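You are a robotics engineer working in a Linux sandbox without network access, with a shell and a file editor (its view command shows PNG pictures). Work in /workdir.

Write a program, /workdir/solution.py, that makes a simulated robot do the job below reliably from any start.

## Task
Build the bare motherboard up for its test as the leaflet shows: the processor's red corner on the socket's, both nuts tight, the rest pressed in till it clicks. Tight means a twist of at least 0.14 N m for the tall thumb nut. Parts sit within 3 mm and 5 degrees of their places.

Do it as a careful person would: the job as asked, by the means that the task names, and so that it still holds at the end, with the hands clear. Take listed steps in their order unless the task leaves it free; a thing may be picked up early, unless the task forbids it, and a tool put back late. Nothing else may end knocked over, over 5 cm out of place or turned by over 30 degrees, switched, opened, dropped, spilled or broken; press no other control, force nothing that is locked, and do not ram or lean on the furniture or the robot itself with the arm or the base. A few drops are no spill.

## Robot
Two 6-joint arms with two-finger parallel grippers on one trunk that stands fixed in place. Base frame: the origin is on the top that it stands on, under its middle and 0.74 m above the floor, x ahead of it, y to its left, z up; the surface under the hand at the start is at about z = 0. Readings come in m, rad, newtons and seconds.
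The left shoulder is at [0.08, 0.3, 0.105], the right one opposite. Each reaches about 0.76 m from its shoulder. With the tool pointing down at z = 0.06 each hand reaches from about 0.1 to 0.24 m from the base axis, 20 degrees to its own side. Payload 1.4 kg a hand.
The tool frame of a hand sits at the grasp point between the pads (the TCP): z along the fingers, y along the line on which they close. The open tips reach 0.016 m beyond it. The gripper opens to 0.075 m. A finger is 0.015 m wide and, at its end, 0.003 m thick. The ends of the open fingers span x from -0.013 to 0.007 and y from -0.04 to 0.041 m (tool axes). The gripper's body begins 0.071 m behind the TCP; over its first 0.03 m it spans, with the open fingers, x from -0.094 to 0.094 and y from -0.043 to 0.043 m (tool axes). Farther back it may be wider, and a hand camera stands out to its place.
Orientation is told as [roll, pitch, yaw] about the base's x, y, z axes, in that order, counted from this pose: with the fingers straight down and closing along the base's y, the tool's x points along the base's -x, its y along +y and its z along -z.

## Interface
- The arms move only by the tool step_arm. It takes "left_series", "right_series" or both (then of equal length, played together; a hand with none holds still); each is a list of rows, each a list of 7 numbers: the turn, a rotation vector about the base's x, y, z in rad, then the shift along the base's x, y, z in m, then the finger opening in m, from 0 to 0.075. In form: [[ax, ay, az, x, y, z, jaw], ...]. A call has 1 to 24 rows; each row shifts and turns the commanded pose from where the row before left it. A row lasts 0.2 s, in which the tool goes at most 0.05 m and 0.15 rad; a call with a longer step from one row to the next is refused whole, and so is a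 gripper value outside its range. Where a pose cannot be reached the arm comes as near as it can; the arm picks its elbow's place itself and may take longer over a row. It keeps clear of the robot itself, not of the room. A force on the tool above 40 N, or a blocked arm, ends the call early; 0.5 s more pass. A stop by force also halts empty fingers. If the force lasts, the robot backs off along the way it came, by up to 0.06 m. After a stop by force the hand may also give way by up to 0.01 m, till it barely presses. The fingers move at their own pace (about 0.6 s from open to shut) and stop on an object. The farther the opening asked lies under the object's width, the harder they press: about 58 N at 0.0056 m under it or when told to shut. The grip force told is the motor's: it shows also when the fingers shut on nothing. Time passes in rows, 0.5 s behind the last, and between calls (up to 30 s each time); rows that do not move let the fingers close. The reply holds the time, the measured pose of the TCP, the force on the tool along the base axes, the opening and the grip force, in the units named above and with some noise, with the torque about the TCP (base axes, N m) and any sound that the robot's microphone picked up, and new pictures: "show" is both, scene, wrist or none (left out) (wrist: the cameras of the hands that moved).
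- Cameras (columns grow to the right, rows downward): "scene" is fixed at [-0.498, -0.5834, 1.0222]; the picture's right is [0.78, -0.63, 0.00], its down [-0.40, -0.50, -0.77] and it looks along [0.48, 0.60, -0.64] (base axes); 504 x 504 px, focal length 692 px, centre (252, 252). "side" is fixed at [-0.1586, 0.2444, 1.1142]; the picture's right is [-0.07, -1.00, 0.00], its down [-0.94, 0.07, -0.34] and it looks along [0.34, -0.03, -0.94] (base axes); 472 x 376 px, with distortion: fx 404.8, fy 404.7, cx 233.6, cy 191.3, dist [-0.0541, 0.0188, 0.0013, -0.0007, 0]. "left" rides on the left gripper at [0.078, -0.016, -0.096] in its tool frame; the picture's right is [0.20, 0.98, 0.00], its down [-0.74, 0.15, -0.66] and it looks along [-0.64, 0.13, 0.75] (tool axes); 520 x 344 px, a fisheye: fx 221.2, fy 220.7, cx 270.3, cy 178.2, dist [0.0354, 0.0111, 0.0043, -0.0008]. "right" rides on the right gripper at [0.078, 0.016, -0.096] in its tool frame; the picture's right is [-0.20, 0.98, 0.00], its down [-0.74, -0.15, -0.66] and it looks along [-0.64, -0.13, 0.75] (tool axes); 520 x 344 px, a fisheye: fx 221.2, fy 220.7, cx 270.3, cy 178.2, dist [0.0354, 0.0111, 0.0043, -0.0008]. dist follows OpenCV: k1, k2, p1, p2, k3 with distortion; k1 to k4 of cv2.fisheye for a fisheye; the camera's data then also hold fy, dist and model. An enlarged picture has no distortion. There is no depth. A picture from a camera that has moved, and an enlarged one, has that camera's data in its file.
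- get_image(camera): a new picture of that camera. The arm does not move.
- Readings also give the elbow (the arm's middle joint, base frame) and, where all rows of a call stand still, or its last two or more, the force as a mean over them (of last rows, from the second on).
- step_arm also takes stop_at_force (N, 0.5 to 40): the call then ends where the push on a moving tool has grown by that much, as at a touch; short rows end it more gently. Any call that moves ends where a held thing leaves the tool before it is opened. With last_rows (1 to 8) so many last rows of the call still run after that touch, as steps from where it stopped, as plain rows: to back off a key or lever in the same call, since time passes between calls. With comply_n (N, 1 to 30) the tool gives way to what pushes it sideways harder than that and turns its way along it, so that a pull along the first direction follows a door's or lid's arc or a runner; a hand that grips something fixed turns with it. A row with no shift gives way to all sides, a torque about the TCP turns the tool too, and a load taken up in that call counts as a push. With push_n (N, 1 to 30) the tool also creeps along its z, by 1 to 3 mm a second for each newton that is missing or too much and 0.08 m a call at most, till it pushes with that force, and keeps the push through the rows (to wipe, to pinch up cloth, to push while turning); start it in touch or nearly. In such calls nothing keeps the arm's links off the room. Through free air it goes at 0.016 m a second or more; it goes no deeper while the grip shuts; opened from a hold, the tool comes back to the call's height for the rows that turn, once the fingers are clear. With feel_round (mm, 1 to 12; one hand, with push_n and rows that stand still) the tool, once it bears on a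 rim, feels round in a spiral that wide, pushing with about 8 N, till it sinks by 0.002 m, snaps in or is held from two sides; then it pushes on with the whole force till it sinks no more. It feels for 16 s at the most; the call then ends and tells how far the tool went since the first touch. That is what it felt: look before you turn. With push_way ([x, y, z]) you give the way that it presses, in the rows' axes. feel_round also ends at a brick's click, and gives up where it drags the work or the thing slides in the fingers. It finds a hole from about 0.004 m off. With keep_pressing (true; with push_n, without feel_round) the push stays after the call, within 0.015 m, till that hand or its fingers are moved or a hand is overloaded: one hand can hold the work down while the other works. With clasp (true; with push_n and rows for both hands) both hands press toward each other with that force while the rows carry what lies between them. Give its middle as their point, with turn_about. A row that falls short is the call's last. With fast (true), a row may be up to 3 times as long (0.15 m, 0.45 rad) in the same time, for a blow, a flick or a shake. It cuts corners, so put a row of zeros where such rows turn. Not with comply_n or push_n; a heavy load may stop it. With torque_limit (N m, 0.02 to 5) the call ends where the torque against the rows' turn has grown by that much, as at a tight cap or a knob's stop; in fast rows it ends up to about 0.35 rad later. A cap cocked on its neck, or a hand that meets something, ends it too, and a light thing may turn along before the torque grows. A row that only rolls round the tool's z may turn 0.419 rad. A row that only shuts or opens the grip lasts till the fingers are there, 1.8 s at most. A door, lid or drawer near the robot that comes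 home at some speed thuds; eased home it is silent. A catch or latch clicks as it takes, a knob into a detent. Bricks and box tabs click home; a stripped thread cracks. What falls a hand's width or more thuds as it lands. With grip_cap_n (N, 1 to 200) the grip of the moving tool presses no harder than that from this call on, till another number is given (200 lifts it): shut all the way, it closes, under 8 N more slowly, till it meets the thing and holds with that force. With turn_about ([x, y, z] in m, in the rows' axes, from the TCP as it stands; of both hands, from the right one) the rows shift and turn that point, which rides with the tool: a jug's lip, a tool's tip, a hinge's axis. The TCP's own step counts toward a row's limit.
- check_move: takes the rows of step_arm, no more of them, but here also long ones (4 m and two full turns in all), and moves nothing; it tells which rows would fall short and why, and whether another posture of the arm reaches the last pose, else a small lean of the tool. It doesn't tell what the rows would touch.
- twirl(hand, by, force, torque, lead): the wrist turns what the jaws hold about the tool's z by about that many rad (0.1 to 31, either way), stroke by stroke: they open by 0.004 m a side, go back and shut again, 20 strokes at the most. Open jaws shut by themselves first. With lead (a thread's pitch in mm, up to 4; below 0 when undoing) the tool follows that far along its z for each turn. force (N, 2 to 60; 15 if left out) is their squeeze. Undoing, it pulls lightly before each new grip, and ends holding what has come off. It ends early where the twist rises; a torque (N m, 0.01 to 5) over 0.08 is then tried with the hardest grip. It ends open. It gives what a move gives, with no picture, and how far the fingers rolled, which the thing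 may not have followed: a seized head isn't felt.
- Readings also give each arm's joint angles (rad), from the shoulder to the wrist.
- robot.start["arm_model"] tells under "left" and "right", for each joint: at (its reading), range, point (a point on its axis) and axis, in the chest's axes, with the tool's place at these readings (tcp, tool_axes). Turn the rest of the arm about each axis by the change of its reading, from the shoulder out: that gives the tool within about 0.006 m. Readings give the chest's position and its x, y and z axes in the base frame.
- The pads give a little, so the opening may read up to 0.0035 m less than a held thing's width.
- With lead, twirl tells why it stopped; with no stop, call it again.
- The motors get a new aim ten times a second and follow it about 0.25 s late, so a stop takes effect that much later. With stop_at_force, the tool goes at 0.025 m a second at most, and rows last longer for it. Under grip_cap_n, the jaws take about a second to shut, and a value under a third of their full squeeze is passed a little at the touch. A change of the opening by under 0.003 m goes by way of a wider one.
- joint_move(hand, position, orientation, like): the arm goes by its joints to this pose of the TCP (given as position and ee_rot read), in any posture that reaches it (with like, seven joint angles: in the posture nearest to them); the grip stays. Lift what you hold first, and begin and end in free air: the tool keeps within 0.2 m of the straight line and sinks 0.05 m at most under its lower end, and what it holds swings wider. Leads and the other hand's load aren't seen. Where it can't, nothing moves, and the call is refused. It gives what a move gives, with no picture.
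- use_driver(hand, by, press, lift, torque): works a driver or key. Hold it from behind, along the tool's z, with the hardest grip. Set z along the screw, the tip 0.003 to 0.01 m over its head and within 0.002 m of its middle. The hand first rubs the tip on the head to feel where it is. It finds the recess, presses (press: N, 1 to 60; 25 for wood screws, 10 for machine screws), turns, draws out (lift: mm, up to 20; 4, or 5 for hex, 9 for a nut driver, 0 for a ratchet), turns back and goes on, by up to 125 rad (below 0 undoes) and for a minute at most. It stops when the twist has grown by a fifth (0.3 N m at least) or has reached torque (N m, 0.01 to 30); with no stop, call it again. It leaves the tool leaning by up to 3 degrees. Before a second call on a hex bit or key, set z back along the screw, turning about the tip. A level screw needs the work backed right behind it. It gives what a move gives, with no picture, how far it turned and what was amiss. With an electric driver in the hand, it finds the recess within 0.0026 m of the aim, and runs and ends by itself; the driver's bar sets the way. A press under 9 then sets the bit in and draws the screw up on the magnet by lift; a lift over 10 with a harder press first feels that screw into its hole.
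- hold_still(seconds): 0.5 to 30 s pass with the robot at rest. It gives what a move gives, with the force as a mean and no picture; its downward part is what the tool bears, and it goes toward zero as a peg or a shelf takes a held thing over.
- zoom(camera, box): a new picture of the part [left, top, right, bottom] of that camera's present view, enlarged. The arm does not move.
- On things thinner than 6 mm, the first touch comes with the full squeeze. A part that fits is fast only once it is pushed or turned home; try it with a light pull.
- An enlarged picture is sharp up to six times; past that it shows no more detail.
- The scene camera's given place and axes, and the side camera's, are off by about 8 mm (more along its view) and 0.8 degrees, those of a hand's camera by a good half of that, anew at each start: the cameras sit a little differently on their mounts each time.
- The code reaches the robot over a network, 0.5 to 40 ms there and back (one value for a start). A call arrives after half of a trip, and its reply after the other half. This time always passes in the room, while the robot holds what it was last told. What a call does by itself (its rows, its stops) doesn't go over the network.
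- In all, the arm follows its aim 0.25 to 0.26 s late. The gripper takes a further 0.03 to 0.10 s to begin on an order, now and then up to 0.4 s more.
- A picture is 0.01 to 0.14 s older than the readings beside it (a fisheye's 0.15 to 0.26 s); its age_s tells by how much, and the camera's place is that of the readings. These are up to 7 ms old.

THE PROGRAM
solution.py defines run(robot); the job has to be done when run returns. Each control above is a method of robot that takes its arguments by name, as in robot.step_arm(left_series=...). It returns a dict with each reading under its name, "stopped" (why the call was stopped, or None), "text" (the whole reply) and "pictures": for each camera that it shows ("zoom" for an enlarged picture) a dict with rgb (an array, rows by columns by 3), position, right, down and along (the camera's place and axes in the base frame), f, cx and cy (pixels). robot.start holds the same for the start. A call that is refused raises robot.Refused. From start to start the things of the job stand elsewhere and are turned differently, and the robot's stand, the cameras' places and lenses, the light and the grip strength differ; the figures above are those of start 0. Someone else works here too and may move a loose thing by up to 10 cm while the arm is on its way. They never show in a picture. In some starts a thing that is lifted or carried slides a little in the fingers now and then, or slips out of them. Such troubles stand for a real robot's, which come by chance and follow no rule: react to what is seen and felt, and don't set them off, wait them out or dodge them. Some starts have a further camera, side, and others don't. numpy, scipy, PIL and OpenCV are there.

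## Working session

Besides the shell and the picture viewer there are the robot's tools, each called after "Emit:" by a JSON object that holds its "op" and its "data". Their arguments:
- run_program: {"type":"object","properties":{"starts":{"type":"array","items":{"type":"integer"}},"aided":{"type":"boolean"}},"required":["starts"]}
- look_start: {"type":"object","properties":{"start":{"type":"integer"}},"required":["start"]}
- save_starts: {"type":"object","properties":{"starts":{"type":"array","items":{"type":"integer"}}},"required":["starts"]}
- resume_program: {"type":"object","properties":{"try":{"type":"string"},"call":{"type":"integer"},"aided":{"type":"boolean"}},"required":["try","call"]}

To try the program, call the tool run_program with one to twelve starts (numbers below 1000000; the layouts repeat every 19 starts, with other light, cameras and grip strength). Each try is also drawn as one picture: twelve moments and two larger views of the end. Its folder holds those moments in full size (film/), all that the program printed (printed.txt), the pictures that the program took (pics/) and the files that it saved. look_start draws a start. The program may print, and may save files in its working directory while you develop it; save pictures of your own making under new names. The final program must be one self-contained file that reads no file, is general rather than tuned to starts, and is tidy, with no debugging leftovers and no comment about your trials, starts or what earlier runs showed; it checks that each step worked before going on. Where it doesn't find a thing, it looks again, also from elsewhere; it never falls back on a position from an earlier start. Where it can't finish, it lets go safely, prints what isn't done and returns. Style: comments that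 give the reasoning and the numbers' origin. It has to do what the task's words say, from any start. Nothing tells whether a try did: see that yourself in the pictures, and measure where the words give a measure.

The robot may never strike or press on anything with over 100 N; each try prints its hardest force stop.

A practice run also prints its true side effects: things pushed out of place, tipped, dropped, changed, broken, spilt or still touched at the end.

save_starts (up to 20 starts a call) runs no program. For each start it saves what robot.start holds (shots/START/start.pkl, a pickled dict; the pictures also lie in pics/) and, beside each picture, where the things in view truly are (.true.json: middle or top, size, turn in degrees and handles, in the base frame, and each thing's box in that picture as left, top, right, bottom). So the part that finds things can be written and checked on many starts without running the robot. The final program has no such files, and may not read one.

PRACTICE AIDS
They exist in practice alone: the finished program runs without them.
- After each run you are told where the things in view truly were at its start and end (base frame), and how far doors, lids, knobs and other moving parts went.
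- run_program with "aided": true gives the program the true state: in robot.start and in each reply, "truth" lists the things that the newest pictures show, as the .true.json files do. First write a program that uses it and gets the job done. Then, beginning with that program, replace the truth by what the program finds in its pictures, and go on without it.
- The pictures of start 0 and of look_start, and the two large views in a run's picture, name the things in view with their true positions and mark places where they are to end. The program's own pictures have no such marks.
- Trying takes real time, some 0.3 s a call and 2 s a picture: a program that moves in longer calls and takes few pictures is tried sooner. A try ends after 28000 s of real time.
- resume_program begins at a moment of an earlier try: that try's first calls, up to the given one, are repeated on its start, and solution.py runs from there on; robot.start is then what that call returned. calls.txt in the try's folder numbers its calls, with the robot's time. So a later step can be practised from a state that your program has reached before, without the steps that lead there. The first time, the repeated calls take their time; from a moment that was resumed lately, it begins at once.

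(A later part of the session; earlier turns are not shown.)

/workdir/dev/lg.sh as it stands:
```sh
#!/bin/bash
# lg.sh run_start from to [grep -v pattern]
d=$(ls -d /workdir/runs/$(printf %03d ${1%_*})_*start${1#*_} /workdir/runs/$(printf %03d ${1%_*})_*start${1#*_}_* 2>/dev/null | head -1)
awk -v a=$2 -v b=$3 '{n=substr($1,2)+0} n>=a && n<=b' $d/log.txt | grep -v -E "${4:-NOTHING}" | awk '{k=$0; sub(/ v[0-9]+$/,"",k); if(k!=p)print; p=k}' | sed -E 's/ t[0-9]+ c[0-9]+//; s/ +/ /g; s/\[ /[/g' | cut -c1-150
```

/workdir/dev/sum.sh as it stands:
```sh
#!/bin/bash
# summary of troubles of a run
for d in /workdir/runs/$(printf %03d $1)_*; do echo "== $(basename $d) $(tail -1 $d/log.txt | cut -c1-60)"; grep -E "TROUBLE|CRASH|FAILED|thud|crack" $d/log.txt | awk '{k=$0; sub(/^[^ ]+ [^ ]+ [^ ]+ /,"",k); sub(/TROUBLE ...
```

Emit:
{"op": "run_program", "data": {"starts": [38,24,25,45,29,31,51,35,40,46,23,39], "aided": true}}

```text
start 38: the program ran to its end; ended at 2044 s after 1539 calls; force stops 0; side effects: rig network is still touched; picture: runs/022_start38/film.png
truly, at the start (base frame, m): test processor middle [0.215, 0.097, 0.027], turned -90.0 degrees; socket frame middle [0.283, 0.007, 0.023], turned -90.0 degrees; heat sink cooler middle [0.36, 0.007, 0.028], turned -90.0 degrees; tall thumb nut middle [0.139, 0.142, 0.019], turned 41.0 degrees; tall thumb nut middle [0.126, 0.092, 0.019], turned -109.0 degrees; clip-on fan middle [0.16, -0.03, 0.015], turned 94.0 degrees; silver memory stick middle [0.469, 0.03, 0.031], turned -90.0 degrees; silver memory stick middle [0.427, 0.03, 0.031], turned -90.0 degrees; graphics card middle [0.254, 0.637, 0.014], turned -90.0 degrees; network card middle [0.113, 0.446, 0.004], turned -22.0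 degrees; square heat sink middle [0.324, 0.662, 0.009], turned 48.0 degrees; long heat sink middle [0.393, 0.668, 0.011], turned 114.0 degrees; boot stick middle [0.445, 0.447, 0.035], turned -90.0 degrees; buzzer middle [0.34, 0.641, 0.012], turned 65.0 degrees; start button plug middle [0.191, 0.272, 0.025], turned 15.0 degrees; test stand motherboard middle [0.33, 0.275, 0.034], turned -90.0 degrees
truly, at the end (base frame, m): test processor middle [0.336, 0.235, 0.038], turned -90.0 degrees; socket frame middle [0.335, 0.236, 0.036], turned 90.0 degrees; heat sink cooler middle [0.336, 0.235, 0.056], turned -90.0 degrees; tall thumb nut middle [0.336, 0.279, 0.065], turned 100.0 degrees; tall thumb nut middle [0.336, 0.191, 0.065], turned -94.0 degrees; clip-on fan middle [0.336, 0.235, 0.076], turned -180.0 degrees; silver memory stick middle [0.255, 0.235, 0.05], turned -90.0 degrees; silver memory stick middle [0.278, 0.235, 0.05], turned -90.0 degrees; graphics card middle [0.357, 0.339, 0.068], turned -90.0 degrees; network card middle [0.385, 0.375, 0.071], turned -90.0 degrees; square heat sink middle [0.262, 0.361, 0.041], turned 90.0 degrees; long heat sink middle [0.385, 0.235, 0.044], turned -90.0 degrees; boot stick middle [0.308, 0.312, 0.054], turned 90.0 degrees; buzzer middle [0.252, 0.325, 0.044], turned -91.0 degrees; start button plug middle [0.312, 0.376, 0.045], turned 90.0 degrees; test stand motherboard middle [0.33, 0.275, 0.034], turned -90.0 degrees
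FAILED wall time

start 24: the program ran to its end; ended at 1670 s after 1298 calls; force stops 0; side effects: none; picture: runs/022_start24/film.png
truly, at the start (base frame, m): test processor middle [0.215, -0.103, 0.027], turned -90.0 degrees; socket frame middle [0.283, -0.193, 0.023], turned -90.0 degrees; heat sink cooler middle [0.541, -0.225, 0.016], turned -107.0 degrees; tall thumb nut middle [0.477, -0.044, 0.031], turned 124.0 degrees; tall thumb nut middle [0.374, -0.2, 0.031], turned -161.0 degrees; clip-on fan middle [0.153, -0.138, 0.015], turned -50.0 degrees; silver memory stick middle [0.469, -0.17, 0.031], turned -90.0 degrees; silver memory stick middle [0.427, -0.17, 0.031], turned -90.0 degrees; graphics card middle [0.248, 0.297, 0.018], turned 30.0 degrees; network card middle [0.214, 0.465, 0.005], turned -135.0 degrees; square heat sink middle [0.194, 0.105, 0.021], turned -13.0 degrees; long heat sink middle [0.152, 0.336, 0.011], turned 57.0 degrees; boot stick middle [0.445, 0.247, 0.035], turned -90.0 degrees; buzzer middle [0.252, 0.235, 0.024], turned 11.0 degrees; start button plug middle [0.426, 0.297, 0.025], turned -1.0 degrees; blue staff t-shirt middle [0.327, -0.415, 0.044], its own corners (two of the hem, then the upper outer ends) [[0.233, -0.423, 0.003], [0.337, -0.397, 0.002], [0.246, -0.544, 0.012], [0.258, -0.356, 0.001]], the middle of its top edge [0.437, -0.447, 0.005], 12% lying open
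truly, at the end (base frame, m): test processor middle [0.336, 0.035, 0.038], turned -90.0 degrees; socket frame middle [0.335, 0.034, 0.036], turned -90.0 degrees; heat sink cooler middle [0.336, 0.034, 0.058], turned -90.0 degrees; tall thumb nut middle [0.336, -0.009, 0.066], turned 153.0 degrees; tall thumb nut middle [0.336, 0.079, 0.066], turned -97.0 degrees; clip-on fan middle [0.336, 0.034, 0.078], turned 0.0 degrees; silver memory stick middle [0.255, 0.035, 0.05], turned -90.0 degrees; silver memory stick middle [0.278, 0.035, 0.05], turned -90.0 degrees; graphics card middle [0.356, 0.139, 0.068], turned -90.0 degrees; network card middle [0.384, 0.175, 0.062], turned -90.0 degrees; square heat sink middle [0.262, 0.161, 0.041], turned 90.0 degrees; long heat sink middle [0.385, 0.035, 0.044], turned 90.0 degrees; boot stick middle [0.308, 0.111, 0.054], turned -90.0 degrees; buzzer middle [0.252, 0.125, 0.044], turned -90.0 degrees; start button plug middle [0.312, 0.176, 0.046], turned -90.0 degrees; blue staff t-shirt middle [0.327, -0.415, 0.044], its own corners (two of the hem, then the upper outer ends) [[0.233, -0.423, 0.003], [0.337, -0.397, 0.002], [0.246, -0.544, 0.012], [0.258, -0.356, 0.001]], the middle of its top edge [0.437, -0.447, 0.005], 12% lying open

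start 25: the program ran to its end; ended at 2043 s after 1646 calls; force stops 0; side effects: rig buzzer is still touched; picture: runs/022_start25/film.png
truly, at the start (base frame, m): test processor middle [0.215, -0.103, 0.027], turned -90.0 degrees; socket frame middle [0.283, -0.193, 0.023], turned -90.0 degrees; heat sink cooler middle [0.36, -0.193, 0.028], turned -90.0 degrees; tall thumb nut middle [0.36, -0.27, 0.019], turned 69.0 degrees; tall thumb nut middle [0.283, 0.233, 0.031], turned 134.0 degrees; clip-on fan middle [0.2, -0.237, 0.02], turned -14.0 degrees; silver memory stick middle [0.469, -0.17, 0.031], turned -90.0 degrees; silver memory stick middle [0.427, -0.17, 0.031], turned -90.0 degrees; graphics card middle [0.396, 0.445, 0.018], turned 90.0 degrees; network card middle [0.167, 0.117, 0.014], turned 20.0 degrees; square heat sink middle [0.19, 0.294, 0.021], turned 144.0 degrees; long heat sink middle [0.475, 0.181, 0.023], turned 74.0 degrees; boot stick middle [0.445, 0.247, 0.035], turned -90.0 degrees; buzzer middle [0.313, 0.448, 0.012], turned -179.0 degrees; start button plug middle [0.186, 0.025, 0.025], turned 12.0 degrees; blue staff t-shirt middle [0.327, -0.415, 0.044], its own corners (two of the hem, then the upper outer ends) [[0.233, -0.423, 0.003], [0.337, -0.397, 0.002], [0.246, -0.544, 0.012], [0.258, -0.356, 0.001]], the middle of its top edge [0.437, -0.447, 0.005], 12% lying open
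truly, at the end (base frame, m): socket frame middle [0.335, 0.035, 0.036], turned -90.0 degrees; heat sink cooler middle [0.336, 0.034, 0.056], turned -89.0 degrees; tall thumb nut middle [0.336, -0.009, 0.064], turned 91.0 degrees; clip-on fan middle [0.336, 0.034, 0.076], turned 1.0 degrees; silver memory stick middle [0.255, 0.035, 0.05], turned -90.0 degrees; silver memory stick middle [0.278, 0.035, 0.05], turned -90.0 degrees; graphics card middle [0.396, 0.448, 0.018], turned 90.0 degrees; network card middle [0.16, 0.118, 0.012], turned 28.0 degrees; square heat sink middle [0.262, 0.161, 0.041], turned 90.0 degrees; long heat sink middle [0.385, 0.035, 0.044], turned 90.0 degrees; boot stick middle [0.308, 0.11, 0.054], turned 90.0 degrees; buzzer middle [0.253, 0.126, 0.052], turned 90.0 degrees; test stand motherboard middle [0.33, 0.075, 0.034], turned -90.0 degrees; green job board middle [0.335, 0.075, 0.021], turned -90.0 degrees; blue staff t-shirt middle [0.327, -0.415, 0.044], its own corners (two of the hem, then the upper outer ends) [[0.233, -0.423, 0.003], [0.337, -0.397, 0.002], [0.246, -0.544, 0.012], [0.258, -0.356, 0.001]], the middle of its top edge [0.437, -0.447, 0.005], 12% lying open; motherboard leaflet middle [0.613, 0.072, 0.133], turned -89.0 degrees
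FAILED wall time

start 45: the program ran to its end; ended at 1737 s after 1360 calls; force stops 0; side effects: none; picture: runs/022_start45/film.png
truly, at the start (base frame, m): socket frame middle [0.233, -0.343, 0.023], turned -90.0 degrees; heat sink cooler middle [0.31, -0.343, 0.028], turned -90.0 degrees; tall thumb nut middle [0.093, -0.161, 0.019], turned 119.0 degrees; tall thumb nut middle [0.148, -0.142, 0.031], turned 14.0 degrees; clip-on fan middle [0.39, -0.424, 0.016], turned 89.0 degrees; silver memory stick middle [0.419, -0.32, 0.031], turned -90.0 degrees; silver memory stick middle [0.377, -0.32, 0.031], turned -90.0 degrees; graphics card middle [0.3, 0.261, 0.022], turned 106.0 degrees; network card middle [0.42, -0.156, 0.016], turned -106.0 degrees; square heat sink middle [0.252, 0.104, 0.021], turned 60.0 degrees; long heat sink middle [0.162, 0.104, 0.023], turned -143.0 degrees; boot stick middle [0.395, 0.097, 0.035], turned -90.0 degrees; buzzer middle [0.176, 0.222, 0.024], turned -159.0 degrees; start button plug middle [0.43, 0.118, 0.025], turned 10.0 degrees; motherboard leaflet middle [0.561, -0.084, 0.133], turned -90.0 degrees; test stand motherboard middle [0.28, -0.075, 0.034], turned -90.0 degrees
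truly, at the end (base frame, m): socket frame middle [0.285, -0.115, 0.036], turned 90.0 degrees; heat sink cooler middle [0.286, -0.115, 0.056], turned 90.0 degrees; tall thumb nut middle [0.286, -0.071, 0.065], turned 7.0 degrees; tall thumb nut middle [0.286, -0.159, 0.064], turned 157.0 degrees; clip-on fan middle [0.286, -0.115, 0.076], turned -180.0 degrees; silver memory stick middle [0.205, -0.115, 0.05], turned -90.0 degrees; silver memory stick middle [0.228, -0.115, 0.05], turned -90.0 degrees; graphics card middle [0.306, -0.011, 0.068], turned -90.0 degrees; network card middle [0.335, 0.025, 0.062], turned -90.0 degrees; square heat sink middle [0.212, 0.011, 0.041], turned 90.0 degrees; long heat sink middle [0.335, -0.115, 0.044], turned -90.0 degrees; boot stick middle [0.258, -0.04, 0.054], turned -90.0 degrees; buzzer middle [0.202, -0.025, 0.044], turned 89.0 degrees; start button plug middle [0.262, 0.026, 0.045], turned -91.0 degrees; test stand motherboard middle [0.28, -0.075, 0.034], turned -90.0 degrees; green job board middle [0.285, -0.075, 0.021], turned -90.0 degrees

start 29: the program ran to its end; ended at 1852 s after 1472 calls; force stops 0; side effects: none; picture: runs/022_start29/film.png
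truly, at the start (base frame, m): test processor middle [0.215, 0.097, 0.027], turned -90.0 degrees; socket frame middle [0.283, 0.007, 0.023], turned -90.0 degrees; heat sink cooler middle [0.36, 0.007, 0.028], turned -90.0 degrees; tall thumb nut middle [0.159, -0.051, 0.019], turned 123.0 degrees; tall thumb nut middle [0.187, 0.169, 0.031], turned 32.0 degrees; clip-on fan middle [0.134, 0.074, 0.008], turned -133.0 degrees; silver memory stick middle [0.469, 0.03, 0.031], turned -90.0 degrees; silver memory stick middle [0.427, 0.03, 0.031], turned -90.0 degrees; graphics card middle [0.197, 0.703, 0.01], turned -69.0 degrees; network card middle [0.157, 0.545, 0.013], turned -149.0 degrees; square heat sink middle [0.454, 0.622, 0.018], turned -129.0 degrees; long heat sink middle [0.385, 0.6, 0.023], turned -51.0 degrees; boot stick middle [0.445, 0.447, 0.035], turned -90.0 degrees; buzzer middle [0.516, 0.507, 0.012], turned -51.0 degrees; start button plug middle [0.281, 0.418, 0.025], turned 74.0 degrees; blue staff t-shirt middle [0.327, -0.215, 0.044], its own corners (two of the hem, then the upper outer ends) [[0.233, -0.223, 0.003], [0.337, -0.197, 0.002], [0.246, -0.344, 0.012], [0.258, -0.156, 0.001]], the middle of its top edge [0.437, -0.247, 0.005], 12% lying open
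truly, at the end (base frame, m): test processor middle [0.336, 0.235, 0.038], turned -90.0 degrees; socket frame middle [0.336, 0.235, 0.036], turned 89.0 degrees; heat sink cooler middle [0.337, 0.235, 0.056], turned -90.0 degrees; tall thumb nut middle [0.336, 0.191, 0.065], turned -96.0 degrees; tall thumb nut middle [0.336, 0.279, 0.065], turned -114.0 degrees; clip-on fan middle [0.337, 0.235, 0.076], turned 0.0 degrees; silver memory stick middle [0.255, 0.235, 0.05], turned -90.0 degrees; silver memory stick middle [0.278, 0.235, 0.05], turned -90.0 degrees; graphics card middle [0.357, 0.339, 0.068], turned -90.0 degrees; network card middle [0.385, 0.375, 0.062], turned -90.0 degrees; square heat sink middle [0.262, 0.361, 0.041], turned -91.0 degrees; long heat sink middle [0.385, 0.235, 0.044], turned -90.0 degrees; boot stick middle [0.308, 0.311, 0.054], turned 90.0 degrees; buzzer middle [0.252, 0.325, 0.044], turned -89.0 degrees; start button plug middle [0.312, 0.376, 0.046], turned 90.0 degrees; blue staff t-shirt middle [0.327, -0.215, 0.044], its own corners (two of the hem, then the upper outer ends) [[0.233, -0.223, 0.003], [0.337, -0.197, 0.002], [0.246, -0.344, 0.012], [0.258, -0.156, 0.001]], the middle of its top edge [0.437, -0.247, 0.005], 12% lying open

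start 31: the program ran to its end; ended at 1950 s after 1562 calls; force stops 0; side effects: none; picture: runs/022_start31/film.png
truly, at the start (base frame, m): test processor middle [0.215, -0.053, 0.027], turned -90.0 degrees; socket frame middle [0.283, -0.143, 0.023], turned -90.0 degrees; heat sink cooler middle [0.36, -0.143, 0.028], turned -90.0 degrees; tall thumb nut middle [0.206, -0.221, 0.019], turned 88.0 degrees; tall thumb nut middle [0.506, -0.176, 0.019], turned 131.0 degrees; clip-on fan middle [0.144, -0.108, 0.014], turned -114.0 degrees; silver memory stick middle [0.469, -0.12, 0.031], turned -90.0 degrees; silver memory stick middle [0.427, -0.12, 0.031], turned -90.0 degrees; graphics card middle [0.304, 0.48, 0.019], turned 90.0 degrees; network card middle [0.448, 0.422, 0.036], turned -133.0 degrees; long heat sink middle [0.149, 0.348, 0.017], turned 7.0 degrees; boot stick middle [0.445, 0.297, 0.035], turned -90.0 degrees; buzzer middle [0.407, 0.338, 0.018], turned -85.0 degrees; start button plug middle [0.277, 0.283, 0.025], turned -136.0 degrees; blue staff t-shirt middle [0.327, -0.367, 0.042], its own corners (two of the hem, then the upper outer ends) [[0.233, -0.373, 0.003], [0.337, -0.347, 0.002], [0.248, -0.496, 0.012], [0.258, -0.306, 0.001]], the middle of its top edge [0.437, -0.397, 0.005], 12% lying open; test stand motherboard middle [0.33, 0.125, 0.034], turned -90.0 degrees
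truly, at the end (base frame, m): test processor middle [0.336, 0.085, 0.038], turned -90.0 degrees; socket frame middle [0.335, 0.085, 0.036], turned -90.0 degrees; heat sink cooler middle [0.335, 0.085, 0.056], turned -90.0 degrees; tall thumb nut middle [0.336, 0.129, 0.065], turned 58.0 degrees; tall thumb nut middle [0.336, 0.041, 0.065], turned -154.0 degrees; clip-on fan middle [0.335, 0.085, 0.076], turned -90.0 degrees; silver memory stick middle [0.255, 0.085, 0.05], turned -90.0 degrees; silver memory stick middle [0.278, 0.085, 0.05], turned -90.0 degrees; graphics card middle [0.357, 0.188, 0.068], turned -90.0 degrees; network card middle [0.451, 0.427, 0.033], turned -142.0 degrees; square heat sink middle [0.262, 0.211, 0.041], turned -90.0 degrees; long heat sink middle [0.385, 0.085, 0.044], turned 90.0 degrees; boot stick middle [0.308, 0.161, 0.054], turned 90.0 degrees; buzzer middle [0.252, 0.175, 0.044], turned -90.0 degrees; start button plug middle [0.312, 0.226, 0.045], turned -90.0 degrees; blue staff t-shirt middle [0.327, -0.365, 0.042], its own corners (two of the hem, then the upper outer ends) [[0.233, -0.373, 0.003], [0.337, -0.347, 0.002], [0.248, -0.496, 0.012], [0.258, -0.306, 0.001]], the middle of its top edge [0.437, -0.397, 0.005], 12% lying open
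FAILED wall time

start 51: the program ran to its end; ended at 1828 s after 1511 calls; force stops 0; side effects: none; picture: runs/022_start51/film.png
truly, at the start (base frame, m): test processor middle [0.215, -0.203, 0.027], turned -90.0 degrees; socket frame middle [0.283, -0.293, 0.023], turned -90.0 degrees; heat sink cooler middle [0.36, -0.293, 0.028], turned -90.0 degrees; tall thumb nut middle [0.156, -0.047, 0.019], turned 88.0 degrees; tall thumb nut middle [0.506, -0.319, 0.019], turned 174.0 degrees; clip-on fan middle [0.146, -0.342, 0.008], turned -172.0 degrees; silver memory stick middle [0.469, -0.27, 0.031], turned -90.0 degrees; silver memory stick middle [0.427, -0.27, 0.031], turned -90.0 degrees; graphics card middle [0.459, 0.341, 0.018], turned 90.0 degrees; network card middle [0.355, 0.233, 0.018], turned 37.0 degrees; square heat sink middle [0.161, 0.268, 0.015], turned 177.0 degrees; long heat sink middle [0.143, 0.097, 0.011], turned -20.0 degrees; boot stick middle [0.445, 0.147, 0.035], turned -90.0 degrees; buzzer middle [0.207, 0.309, 0.024], turned -127.0 degrees; start button plug middle [0.269, 0.136, 0.025], turned -153.0 degrees; blue staff t-shirt middle [0.327, -0.515, 0.044], its own corners (two of the hem, then the upper outer ends) [[0.233, -0.523, 0.003], [0.337, -0.497, 0.002], [0.246, -0.644, 0.012], [0.258, -0.456, 0.001]], the middle of its top edge [0.437, -0.547, 0.005], 12% lying open
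truly, at the end (base frame, m): test processor middle [0.336, -0.065, 0.038], turned -90.0 degrees; socket frame middle [0.335, -0.065, 0.036], turned -90.0 degrees; heat sink cooler middle [0.336, -0.066, 0.056], turned -90.0 degrees; tall thumb nut middle [0.335, -0.021, 0.065], turned -124.0 degrees; tall thumb nut middle [0.335, -0.109, 0.064], turned -54.0 degrees; clip-on fan middle [0.336, -0.066, 0.076], turned 90.0 degrees; silver memory stick middle [0.254, -0.065, 0.05], turned -90.0 degrees; silver memory stick middle [0.277, -0.065, 0.05], turned -90.0 degrees; graphics card middle [0.356, 0.039, 0.068], turned -90.0 degrees; network card middle [0.384, 0.074, 0.062], turned -90.0 degrees; square heat sink middle [0.262, 0.061, 0.041], turned 90.0 degrees; long heat sink middle [0.384, -0.065, 0.044], turned 90.0 degrees; boot stick middle [0.308, 0.011, 0.054], turned -90.0 degrees; start button plug middle [0.312, 0.076, 0.045], turned 90.0 degrees; blue staff t-shirt middle [0.327, -0.515, 0.044], its own corners (two of the hem, then the upper outer ends) [[0.233, -0.523, 0.003], [0.337, -0.497, 0.002], [0.246, -0.644, 0.012], [0.258, -0.456, 0.001]], the middle of its top edge [0.437, -0.547, 0.005], 12% lying open; test stand motherboard middle [0.329, -0.025, 0.034], turned -90.0 degrees

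start 35: the program ran to its end; ended at 2125 s after 1609 calls; force stops 0; side effects: none; picture: runs/022_start35/film.png
truly, at the start (base frame, m): test processor middle [0.215, -0.203, 0.027], turned -90.0 degrees; socket frame middle [0.283, -0.293, 0.023], turned -90.0 degrees; heat sink cooler middle [0.36, -0.293, 0.028], turned -90.0 degrees; tall thumb nut middle [0.48, 0.092, 0.031], turned -176.0 degrees; tall thumb nut middle [0.16, -0.079, 0.019], turned 95.0 degrees; clip-on fan middle [0.21, -0.381, 0.015], turned -109.0 degrees; silver memory stick middle [0.469, -0.27, 0.031], turned -90.0 degrees; silver memory stick middle [0.427, -0.27, 0.031], turned -90.0 degrees; graphics card middle [0.165, 0.269, 0.018], turned 180.0 degrees; network card middle [0.411, 0.318, 0.032], turned 121.0 degrees; square heat sink middle [0.184, -0.027, 0.021], turned -67.0 degrees; long heat sink middle [0.196, 0.078, 0.023], turned -115.0 degrees; boot stick middle [0.445, 0.147, 0.035], turned -90.0 degrees; buzzer middle [0.352, 0.347, 0.012], turned 5.0 degrees; start button plug middle [0.491, -0.001, 0.025], turned 170.0 degrees; blue staff t-shirt middle [0.327, -0.515, 0.044], its own corners (two of the hem, then the upper outer ends) [[0.233, -0.523, 0.003], [0.337, -0.497, 0.002], [0.246, -0.644, 0.012], [0.258, -0.456, 0.001]], the middle of its top edge [0.437, -0.547, 0.005], 12% lying open
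truly, at the end (base frame, m): test processor middle [0.336, -0.065, 0.038], turned -90.0 degrees; socket frame middle [0.335, -0.065, 0.036], turned -90.0 degrees; heat sink cooler middle [0.337, -0.066, 0.056], turned -90.0 degrees; tall thumb nut middle [0.336, -0.109, 0.064], turned -120.0 degrees; tall thumb nut middle [0.336, -0.021, 0.065], turned -139.0 degrees; clip-on fan middle [0.337, -0.066, 0.076], turned -90.0 degrees; silver memory stick middle [0.255, -0.065, 0.05], turned -90.0 degrees; silver memory stick middle [0.278, -0.065, 0.05], turned -90.0 degrees; graphics card middle [0.162, 0.269, 0.017], turned 180.0 degrees; network card middle [0.411, 0.318, 0.032], turned 121.0 degrees; square heat sink middle [0.262, 0.061, 0.041], turned -90.0 degrees; long heat sink middle [0.385, -0.065, 0.044], turned -90.0 degrees; boot stick middle [0.308, 0.011, 0.054], turned -90.0 degrees; buzzer middle [0.352, 0.347, 0.012], turned 5.0 degrees; start button plug middle [0.491, -0.001, 0.025], turned 170.0 degrees; blue staff t-shirt middle [0.327, -0.515, 0.044], its own corners (two of the hem, then the upper outer ends) [[0.233, -0.523, 0.003], [0.337, -0.497, 0.002], [0.246, -0.644, 0.012], [0.258, -0.456, 0.001]], the middle of its top edge [0.437, -0.547, 0.005], 12% lying open
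FAILED fitting the start button
FAILED wall time

start 40: the program ran to its end; ended at 1983 s after 1656 calls; force stops 0; side effects: rig boot is still touched; picture: runs/022_start40/film.png
truly, at the start (base frame, m): test processor middle [0.215, -0.103, 0.027], turned -90.0 degrees; socket frame middle [0.283, -0.193, 0.023], turned -90.0 degrees; heat sink cooler middle [0.36, -0.193, 0.028], turned -90.0 degrees; tall thumb nut middle [0.092, 0.176, 0.007], turned 80.0 degrees; clip-on fan middle [0.148, -0.104, 0.014], turned -143.0 degrees; silver memory stick middle [0.469, -0.17, 0.031], turned -90.0 degrees; silver memory stick middle [0.427, -0.17, 0.031], turned -90.0 degrees; graphics card middle [0.398, 0.473, 0.01], turned -120.0 degrees; network card middle [0.465, 0.144, 0.017], turned -180.0 degrees; square heat sink middle [0.278, 0.316, 0.021], turned 0.0 degrees; long heat sink middle [0.182, 0.382, 0.023], turned 98.0 degrees; boot stick middle [0.445, 0.247, 0.035], turned -90.0 degrees; buzzer middle [0.167, 0.018, 0.012], turned 41.0 degrees; start button plug middle [0.26, 0.407, 0.025], turned 94.0 degrees; blue staff t-shirt middle [0.327, -0.415, 0.044], its own corners (two of the hem, then the upper outer ends) [[0.233, -0.423, 0.003], [0.337, -0.397, 0.002], [0.246, -0.544, 0.012], [0.258, -0.356, 0.001]], the middle of its top edge [0.437, -0.447, 0.005], 12% lying open; test stand motherboard middle [0.33, 0.075, 0.034], turned -90.0 degrees
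truly, at the end (base frame, m): test processor middle [0.336, 0.035, 0.038], turned -90.0 degrees; socket frame middle [0.335, 0.035, 0.036], turned -90.0 degrees; heat sink cooler middle [0.335, 0.035, 0.057], turned -90.0 degrees; tall thumb nut middle [0.336, 0.079, 0.065], turned -146.0 degrees; tall thumb nut middle [0.336, -0.009, 0.065], turned -78.0 degrees; clip-on fan middle [0.335, 0.035, 0.076], turned -90.0 degrees; silver memory stick middle [0.255, 0.035, 0.05], turned -90.0 degrees; silver memory stick middle [0.278, 0.035, 0.05], turned -90.0 degrees; graphics card middle [0.398, 0.473, 0.01], turned -120.0 degrees; network card middle [0.467, 0.144, 0.017], turned 180.0 degrees; square heat sink middle [0.262, 0.161, 0.041], turned -90.0 degrees; long heat sink middle [0.385, 0.035, 0.044], turned -90.0 degrees; boot stick middle [0.308, 0.11, 0.058], turned -90.0 degrees; buzzer middle [0.167, 0.018, 0.012], turned 41.0 degrees; start button plug middle [0.26, 0.407, 0.025], turned 94.0 degrees; test stand motherboard middle [0.33, 0.075, 0.034], turned -90.0 degrees
FAILED wall time

start 46: the program ran to its end; ended at 1812 s after 2287 calls; force stops 0; side effects: none; picture: runs/022_start46/film.png
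truly, at the start (base frame, m): test processor middle [0.215, -0.103, 0.027], turned -90.0 degrees; socket frame middle [0.283, -0.193, 0.023], turned -90.0 degrees; heat sink cooler middle [0.36, -0.193, 0.028], turned -90.0 degrees; tall thumb nut middle [0.321, -0.275, 0.019], turned 36.0 degrees; tall thumb nut middle [0.186, 0.068, 0.031], turned -110.0 degrees; clip-on fan middle [0.186, -0.28, 0.016], turned 162.0 degrees; silver memory stick middle [0.469, -0.17, 0.031], turned -90.0 degrees; silver memory stick middle [0.427, -0.17, 0.031], turned -90.0 degrees; graphics card middle [0.318, 0.287, 0.023], turned -161.0 degrees; network card middle [0.497, 0.349, 0.016], turned 162.0 degrees; square heat sink middle [0.14, 0.294, 0.009], turned 104.0 degrees; long heat sink middle [0.351, 0.423, 0.021], turned -97.0 degrees; boot stick middle [0.445, 0.247, 0.035], turned -90.0 degrees; buzzer middle [0.184, 0.425, 0.012], turned 150.0 degrees; start button plug middle [0.169, 0.005, 0.013], turned 131.0 degrees; blue staff t-shirt middle [0.327, -0.415, 0.044], its own corners (two of the hem, then the upper outer ends) [[0.233, -0.423, 0.003], [0.337, -0.397, 0.002], [0.246, -0.544, 0.012], [0.258, -0.356, 0.001]], the middle of its top edge [0.437, -0.447, 0.005], 12% lying open
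truly, at the end (base frame, m): socket frame middle [0.335, 0.035, 0.036], turned -90.0 degrees; heat sink cooler middle [0.335, 0.035, 0.056], turned -90.0 degrees; tall thumb nut middle [0.336, -0.009, 0.065], turned -78.0 degrees; tall thumb nut middle [0.336, 0.079, 0.064], turned -10.0 degrees; clip-on fan middle [0.139, -0.368, 0.008], turned 165.0 degrees; silver memory stick middle [0.468, -0.17, 0.031], turned -90.0 degrees; silver memory stick middle [0.426, -0.17, 0.031], turned -90.0 degrees; graphics card middle [0.319, 0.288, 0.023], turned -161.0 degrees; network card middle [0.501, 0.349, 0.015], turned 160.0 degrees; square heat sink middle [0.262, 0.161, 0.041], turned -90.0 degrees; long heat sink middle [0.385, 0.035, 0.044], turned 90.0 degrees; boot stick middle [0.445, 0.247, 0.035], turned -90.0 degrees; buzzer middle [0.184, 0.425, 0.012], turned 150.0 degrees; blue staff t-shirt middle [0.327, -0.415, 0.044], its own corners (two of the hem, then the upper outer ends) [[0.233, -0.423, 0.003], [0.337, -0.397, 0.002], [0.246, -0.544, 0.012], [0.258, -0.356, 0.001]], the middle of its top edge [0.437, -0.447, 0.005], 12% lying open; test stand motherboard middle [0.33, 0.075, 0.034], turned -90.0 degrees; green job board middle [0.335, 0.075, 0.021], turned -90.0 degrees
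FAILED wall time

start 23: the program ran to its end; ended at 9 s after 10 calls; force stops 0; side effects: staff tee is still touched; picture: runs/022_start23/film.png
truly, at the start (base frame, m): test processor middle [0.215, -0.003, 0.027], turned -90.0 degrees; socket frame middle [0.283, -0.093, 0.023], turned -90.0 degrees; heat sink cooler middle [0.147, -0.133, 0.016], turned -88.0 degrees; tall thumb nut middle [0.357, -0.192, 0.019], turned -128.0 degrees; tall thumb nut middle [0.149, 0.076, 0.019], turned -130.0 degrees; clip-on fan middle [0.144, -0.014, 0.014], turned 144.0 degrees; silver memory stick middle [0.469, -0.07, 0.031], turned -90.0 degrees; silver memory stick middle [0.427, -0.07, 0.031], turned -90.0 degrees; graphics card middle [0.214, 0.377, 0.018], turned 0.0 degrees; network card middle [0.331, 0.562, 0.004], turned -65.0 degrees; square heat sink middle [0.166, 0.5, 0.017], turned -140.0 degrees; long heat sink middle [0.249, 0.55, 0.011], turned -165.0 degrees; boot stick middle [0.445, 0.347, 0.035], turned -90.0 degrees; buzzer middle [0.186, 0.241, 0.024], turned 85.0 degrees; start button plug middle [0.252, 0.48, 0.025], turned -122.0 degrees; blue staff t-shirt middle [0.343, -0.325, 0.041], its own corners (two of the hem, then the upper outer ends) [[0.232, -0.323, 0.002], [0.337, -0.297, 0.002], [0.252, -0.448, 0.013], [0.257, -0.255, 0.001]], the middle of its top edge [0.438, -0.349, 0.004], 13% lying open
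truly, at the end (base frame, m): test processor middle [0.215, -0.003, 0.027], turned -90.0 degrees; socket frame middle [0.283, -0.093, 0.023], turned -90.0 degrees; heat sink cooler middle [0.147, -0.133, 0.016], turned -88.0 degrees; tall thumb nut middle [0.357, -0.192, 0.019], turned -128.0 degrees; tall thumb nut middle [0.149, 0.076, 0.019], turned -130.0 degrees; clip-on fan middle [0.144, -0.014, 0.014], turned 144.0 degrees; silver memory stick middle [0.469, -0.07, 0.031], turned -90.0 degrees; silver memory stick middle [0.427, -0.07, 0.031], turned -90.0 degrees; graphics card middle [0.214, 0.377, 0.018], turned 0.0 degrees; network card middle [0.331, 0.562, 0.004], turned -65.0 degrees; square heat sink middle [0.166, 0.5, 0.017], turned -140.0 degrees; long heat sink middle [0.249, 0.55, 0.011], turned -165.0 degrees; boot stick middle [0.445, 0.347, 0.035], turned -90.0 degrees; buzzer middle [0.186, 0.241, 0.024], turned 85.0 degrees; start button plug middle [0.252, 0.48, 0.025], turned -122.0 degrees; blue staff t-shirt middle [0.355, -0.326, 0.04], its own corners (two of the hem, then the upper outer ends) [[0.235, -0.323, 0.002], [0.343, -0.295, 0.002], [0.254, -0.446, 0.013], [0.257, -0.254, 0.001]], the middle of its top edge [0.442, -0.354, 0.003], 13% lying open
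a finger of the right hand is caught in the laundry

start 39: the program ran to its end; ended at 2001 s after 1627 calls; force stops 0; side effects: none; picture: runs/022_start39/film.png
truly, at the start (base frame, m): test processor middle [0.215, -0.103, 0.027], turned -90.0 degrees; socket frame middle [0.283, -0.193, 0.023], turned -90.0 degrees; heat sink cooler middle [0.36, -0.193, 0.028], turned -90.0 degrees; tall thumb nut middle [0.15, 0.087, 0.019], turned -119.0 degrees; tall thumb nut middle [0.16, -0.157, 0.019], turned -167.0 degrees; clip-on fan middle [0.157, -0.269, 0.015], turned 171.0 degrees; silver memory stick middle [0.469, -0.17, 0.031], turned -90.0 degrees; silver memory stick middle [0.427, -0.17, 0.031], turned -90.0 degrees; graphics card middle [0.467, 0.116, 0.018], turned 89.0 degrees; network card middle [0.45, 0.409, 0.014], turned -90.0 degrees; square heat sink middle [0.326, 0.427, 0.015], turned 82.0 degrees; long heat sink middle [0.284, 0.363, 0.023], turned -17.0 degrees; boot stick middle [0.445, 0.247, 0.035], turned -90.0 degrees; buzzer middle [0.398, -0.083, 0.024], turned 163.0 degrees; start button plug middle [0.115, 0.238, 0.013], turned 113.0 degrees; blue staff t-shirt middle [0.327, -0.415, 0.044], its own corners (two of the hem, then the upper outer ends) [[0.233, -0.423, 0.003], [0.337, -0.397, 0.002], [0.246, -0.544, 0.012], [0.258, -0.356, 0.001]], the middle of its top edge [0.437, -0.447, 0.005], 12% lying open
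truly, at the end (base frame, m): test processor middle [0.336, 0.036, 0.038], turned -90.0 degrees; socket frame middle [0.335, 0.035, 0.036], turned -90.0 degrees; heat sink cooler middle [0.335, 0.035, 0.057], turned -90.0 degrees; tall thumb nut middle [0.336, 0.079, 0.065], turned 44.0 degrees; tall thumb nut middle [0.336, -0.009, 0.065], turned -42.0 degrees; clip-on fan middle [0.335, 0.035, 0.076], turned 90.0 degrees; silver memory stick middle [0.255, 0.035, 0.05], turned -90.0 degrees; silver memory stick middle [0.278, 0.035, 0.05], turned -90.0 degrees; graphics card middle [0.467, 0.116, 0.018], turned 89.0 degrees; network card middle [0.45, 0.412, 0.013], turned -90.0 degrees; square heat sink middle [0.262, 0.161, 0.041], turned 90.0 degrees; long heat sink middle [0.385, 0.035, 0.044], turned -90.0 degrees; boot stick middle [0.308, 0.11, 0.054], turned 90.0 degrees; buzzer middle [0.398, -0.083, 0.024], turned 163.0 degrees; start button plug middle [0.115, 0.238, 0.013], turned 113.0 degrees; test stand motherboard middle [0.33, 0.075, 0.034], turned -90.0 degrees
FAILED wall time
```

```bash
cd /workdir/dev; bash sum.sh 22
```

```text
== 022_start23 #10 t9 c1 FAILED a finger of the right hand is caught in the
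  #10 FAILED a finger of the right hand is caught in the laundry 
== 022_start24 #1298 t1670 c156 END
  #1263 network card the right arm finds no free way 
== 022_start25 #1646 t2043 c125 FAILED wall time
  #216 square heat sink it is not where it was seen 
  #1646 FAILED wall time 
== 022_start29 #1472 t1852 c142 END
== 022_start31 #1562 t1950 c155 FAILED wall time
  #304 processor it is not in its seat 
  #1392 buzzer it does not sit in the fingers as it should 
  #1398 buzzer it is not where it was seen 
  #1562 FAILED wall time 
== 022_start35 #1609 t2125 c182 FAILED wall time
  #1412 start button it is nowhere to be seen x2
  #1601 FAILED start button 
  #1609 FAILED wall time 
== 022_start38 #1539 t2044 c177 FAILED wall time
  #1145 buzzer something keeps the fingers from it 
  #1157 buzzer it is not where it was seen 
  #1208 buzzer something keeps the fingers from it 
  #1251 buzzer the fingers did not shut on it x2
  #1276 buzzer stopped in row 19 (left hand): the held thing left the tool; the commanded pose is now the measured one 
  #1389 graphics card stopped in row 6 (left hand): the held thing left the tool; the commanded pose is now the measured one 
  #1539 FAILED wall time 
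== 022_start39 #1627 t2001 c165 FAILED wall time
  #193 square heat sink it is not where it was seen 
  #306 processor it is not in its seat 
  #1564 start button something keeps the fingers from it x4
  #1627 FAILED wall time 
== 022_start40 #1656 t1983 c129 FAILED wall time
  #1656 FAILED wall time 
== 022_start45 #1360 t1737 c129 END
== 022_start46 #2287 t1780 c291 FAILED wall time
  #1194 fan it is not where it was seen 
  #1389 fan no hand gets at it x5
  #2287 FAILED wall time 
== 022_start51 #1511 t1828 c142 END
```

```bash
cd /workdir/dev; for s in 24 25 29 31 35 38 39 40 45 46 51; do echo -n "$s: "; grep STEP ../runs/022_start$s/log.txt | awk '{t=substr($2,2); if(NR>1) printf "%s:%d ", k, t-p; p=t; k=$5} END{print ""}'; done; grep -E "found start|inspect start|STEP 19" ../runs/022_start35/log.txt | sed -E 's/ t[0-9]+ c[0-9]+//; s/ +/ /g' | cut -c1-120 | head -24
```

```text
24: -1:5 0:12 1:52 2:54 3:83 4:87 5:43 6:51 7:54 8:55 9:48 10:183 11:52 12:279 13:82 14:26 15:46 16:46 17:45 18:54 19:56 20:45 21:86 
25: -1:5 0:12 1:48 2:54 3:73 4:100 5:92 6:60 7:84 8:56 9:64 10:180 11:59 12:276 13:561 14:22 15:45 16:48 17:55 18:61 19:53 
29: -1:7 0:14 1:46 2:55 3:87 4:76 5:143 6:50 7:56 8:54 9:55 10:180 11:51 12:177 13:251 14:23 15:47 16:49 17:52 18:64 19:45 20:50 21:117 
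31: -1:5 0:12 1:54 2:51 3:96 4:80 5:58 6:119 7:62 8:53 9:57 10:178 11:76 12:227 13:267 14:24 15:50 16:46 17:55 18:57 19:48 20:161 21:111 
35: -1:5 0:12 1:51 2:58 3:190 4:62 5:46 6:53 7:53 8:72 9:48 10:172 11:49 12:186 13:281 14:23 15:45 16:56 17:47 18:60 19:545 
38: -1:5 0:12 1:48 2:55 3:86 4:83 5:57 6:50 7:74 8:48 9:53 10:183 11:58 12:183 13:181 14:24 15:48 16:48 17:52 18:60 19:50 20:360 21:144 
39: -1:5 0:12 1:54 2:53 3:70 4:77 5:87 6:124 7:57 8:48 9:77 10:173 11:123 12:276 13:375 14:23 15:90 16:45 17:45 18:58 
40: -1:5 0:12 1:55 2:55 3:72 4:90 5:50 6:57 7:61 8:58 9:67 10:180 11:140 12:414 13:421 14:22 15:73 16:64 17:52 
45: -1:5 0:12 1:50 2:58 3:84 4:95 5:46 6:52 7:59 8:49 9:54 10:173 11:47 12:157 13:295 14:25 15:54 16:48 17:48 18:56 19:51 20:54 21:82 
46: -1:5 0:14 1:55 2:56 3:77 4:80 5:89 6:55 7:60 8:58 9:63 10:180 11:87 12:240 13:377 14:28 
51: -1:5 0:12 1:48 2:58 3:76 4:84 5:47 6:61 7:55 8:56 9:82 10:178 11:54 12:179 13:278 14:25 15:90 16:43 17:63 18:54 19:51 20:49 21:91 
#148 found start button 0.65 -0.02 at [-161 367 14]
#1232 STEP 19 fitting the start button
#1238 inspect start button 0.4 -0.26 err [-321.7 335. -18.4] v131
#1238 inspect start button 0.4 -0.26 err [-321.7 335. -18.4] v132
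#1249 found start button 0.67 -0.06 at [ 63 342 17]
#1255 inspect start button 0.4 -0.51 err [-103.7 313.7 -7.6] v136
#1255 inspect start button 0.4 -0.51 err [-103.7 313.7 -7.6] v137
#1323 found start button 0.66 -0.05 at [-153 360 11]
#1334 inspect start button 0.44 -0.31 err [-323.1 332. -20.2] v159
#1334 inspect start button 0.44 -0.31 err [-323.1 332. -20.2] v160
#1334 inspect start button 0.44 -0.31 err [-323.1 332. -20.2] v161
#1396 found start button 0.86 -0.05 at [ 29 -24 37]
#1412 inspect start button 0.39 -0.17 err [-151.3 -32.9 19.3] v181
#1412 inspect start button 0.39 -0.17 err [-151.3 -32.9 19.3] v182
#1412 inspect start button 0.39 -0.17 err [-151.3 -32.9 19.3] v183
#1412 inspect start button 0.39 -0.17 err [-151.3 -32.9 19.3] v184
#1429 inspect start button 0.53 -0.12 err [-134. -93.3 22. ] v185
#1429 inspect start button 0.53 -0.12 err [-134. -93.3 22. ] v186
#1429 inspect start button 0.53 -0.12 err [-134. -93.3 22. ] v187
#1429 inspect start button 0.53 -0.12 err [-134. -93.3 22. ] v188
#1446 found start button 0.56 -0.26 at [-77 -43 44]
#1454 inspect start button 0.36 -0.54 err [-239.1 -67.3 23. ] v194
#1454 inspect start button 0.36 -0.54 err [-239.1 -67.3 23. ] v195
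#1520 found start button 0.69 -0.08 at [-151 359 6]
```

```bash
cd /workdir/dev; bash lg.sh 22_39 1545 1627 "check_move|refused" | head -32; echo; bash lg.sh 22_46 1165 1400 "check_move|refused|survey|inf left" | head -24
```

```text
#1547 seated? boot stick 0.88 [55.1 14.4 4.8 -0. 0.5 0.1] err [0.3 0.3 0.1] v133
#1547 STEP 19 fitting the start button
#1555 inspect start button 0.9 0.49 err [-1.1 0.8 0.8] v134
#1555 NO PLAN [0 0] [52 6]
#1558 rough 3.22 left 130 2.9 10.5 [-0.7 -0.4 0.6 -0.1 -0.6 0. 0.9] 0.87 13.12
#1558 rough 1.98 right 114 3.92 12.0 [-0.8 -0.8 -0. 0.2 0.1 0.1 0.3] 0.06 52.08
#1560 > step_arm {} right hand out of reach, approached as far as the arm can: row 20 (row 20: the arm would meet the robot's body; short by 0.011 m a
#1562 take start button 0.93 [-8.9 2.7 -0.8 0.5 -2. -0.4] 4.0 err [-0.6 -1.1 0.4] v136
#1563 > step_arm {} right hand out of reach, approached as far as the arm can: row 1 (row 1: the arm would meet the robot's body; short by 0.008 m and
#1563 UNSETTLED 0 [0.2 -4.3 -15.9 15.3 -11.7 15.2]
#1564 > step_arm {} right hand out of reach, approached as far as the arm can: row 1 (row 1: the arm would meet the robot's body; short by 0.012 m and
#1564 TROUBLE fitting the start button something keeps the fingers from it
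#1573 inspect start button 0.91 0.51 err [-0.6 0.6 1.2] v137
#1573 NO PLAN [0 0] [52 6]
#1576 rough 3.09 left 130 4.39 12.0 [-0.7 -0.6 0.4 -0.3 -0.1 0.1 0.8] 1.14 10.42
#1576 rough 1.95 right 114 2.91 13.5 [-0.7 -1. 0.1 0. 0.2 0.9 0.2] 0.06 60.47
#1578 > step_arm {} right hand out of reach, approached as far as the arm can: row 20 (row 20: the arm would meet the robot's body; short by 0.017 m a
#1580 take start button 0.94 [-4.6 0.9 1.6 -0. -1.4 -1. ] 4.0 err [-0.7 -0.8 0.2] v139
#1581 > step_arm {} right hand out of reach, approached as far as the arm can: row 1 (row 1: the arm would meet the robot's body; short by 0.006 m and
#1581 UNSETTLED 0 [-14. -5.2 -24.5 19.1 -11. 12.4]
#1582 > step_arm {} right hand out of reach, approached as far as the arm can: row 1 (row 1: the arm would meet the robot's body; short by 0.012 m and
#1582 TROUBLE fitting the start button something keeps the fingers from it
#1591 inspect start button 0.89 0.45 err [-0.6 0.9 0.7] v140
#1591 NO PLAN [0 0] [52 6]
#1598 rough 3.08 left 130 2.76 9.0 [-0.5 -0.2 0.6 -0.2 -0.1 -0.5 0.2] 0.82 13.63
#1598 rough 1.99 right 118 3.17 13.5 [-0.7 -0.7 0.3 0. 0.3 0.7 0.2] 0.06 83.12
#1600 > step_arm {} right hand out of reach, approached as far as the arm can: row 20 (row 20: the arm would meet the robot's body; short by 0.004 m a
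#1602 take start button 0.79 [-7.2 0.3 2.9 -0.4 -1.7 -0. ] 4.0 err [-1. -0.7 0.7] v142
#1603 > step_arm {} right hand out of reach, approached as far as the arm can: row 1 (row 1: the arm would meet the robot's body; short by 0.006 m and
#1603 UNSETTLED 0 [9.6 -9.1 -12.1 8.2 -6.3 9.6]
#1604 > step_arm {} right hand out of reach, approached as far as the arm can: row 1 (row 1: the arm would meet the robot's body; short by 0.014 m and
#1604 TROUBLE fitting the start button something keeps the fingers from it

#1171 seated? thumb nut 0.92 [1.7 1.4 -2.7 -0.1 -0.1 -0.3] err [-0.1 -0.2 -0.5] v89
#1180 seated? cooler 0.79 [-2.9 -10.3 0.7 -0.4 0.4 -0. ] err [-0.2 -0.3 1. ] v90
#1180 STEP 15 fitting the fan
#1186 inspect fan 0.87 0.5 err [-1.5 0.6 -1.5] v91
#1190 plan fan 6.55 [('pick', 'right', 350), ('hand', 'left', 272)]
#1194 take fan 0.19 [-1.9 -0.2 8.2 -1.6 -0.9 0.1] 11.0 err [41.9 82.7 5.5] v93
#1194 TROUBLE fitting the fan it is not where it was seen
#1202 inspect fan 0.98 0.15 err [-0.3 -2.4 -0.6] v94
#1202 NO PLAN [0 0] [96 88]
#1243 rough inf right
#1277 rough inf right
#1317 rough inf right
#1353 rough inf right
#1389 rough inf right
#1389 TROUBLE fitting the fan no hand gets at it
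#1398 inspect fan 0.9 0.58 err [-0.8 -0.7 0.2] v96
#1398 NO PLAN [0 0] [96 88]
```

```bash
cd /workdir; ls; wc -l src/*.py; nproc; free -g
```

```text
dev
fallback_021.py
pics
runs
shots
solution.py
src
start0
   118 src/a_geometry.py
    90 src/b_kinematics.py
   194 src/c_shapes.py
    76 src/d_station.py
    89 src/e_hand.py
   168 src/f_parts.py
    94 src/g_calibration.py
   141 src/h_edges.py
   275 src/i_search.py
   337 src/j_arm.py
   229 src/k_bench.py
   258 src/l_plan.py
   271 src/m_handle.py
    89 src/n_nuts.py
   107 src/o_job.py
  2536 total
2
               total        used        free      shared  buff/cache   available
Mem:               3           0           3           0           0           3
Swap:              0           0           0
```

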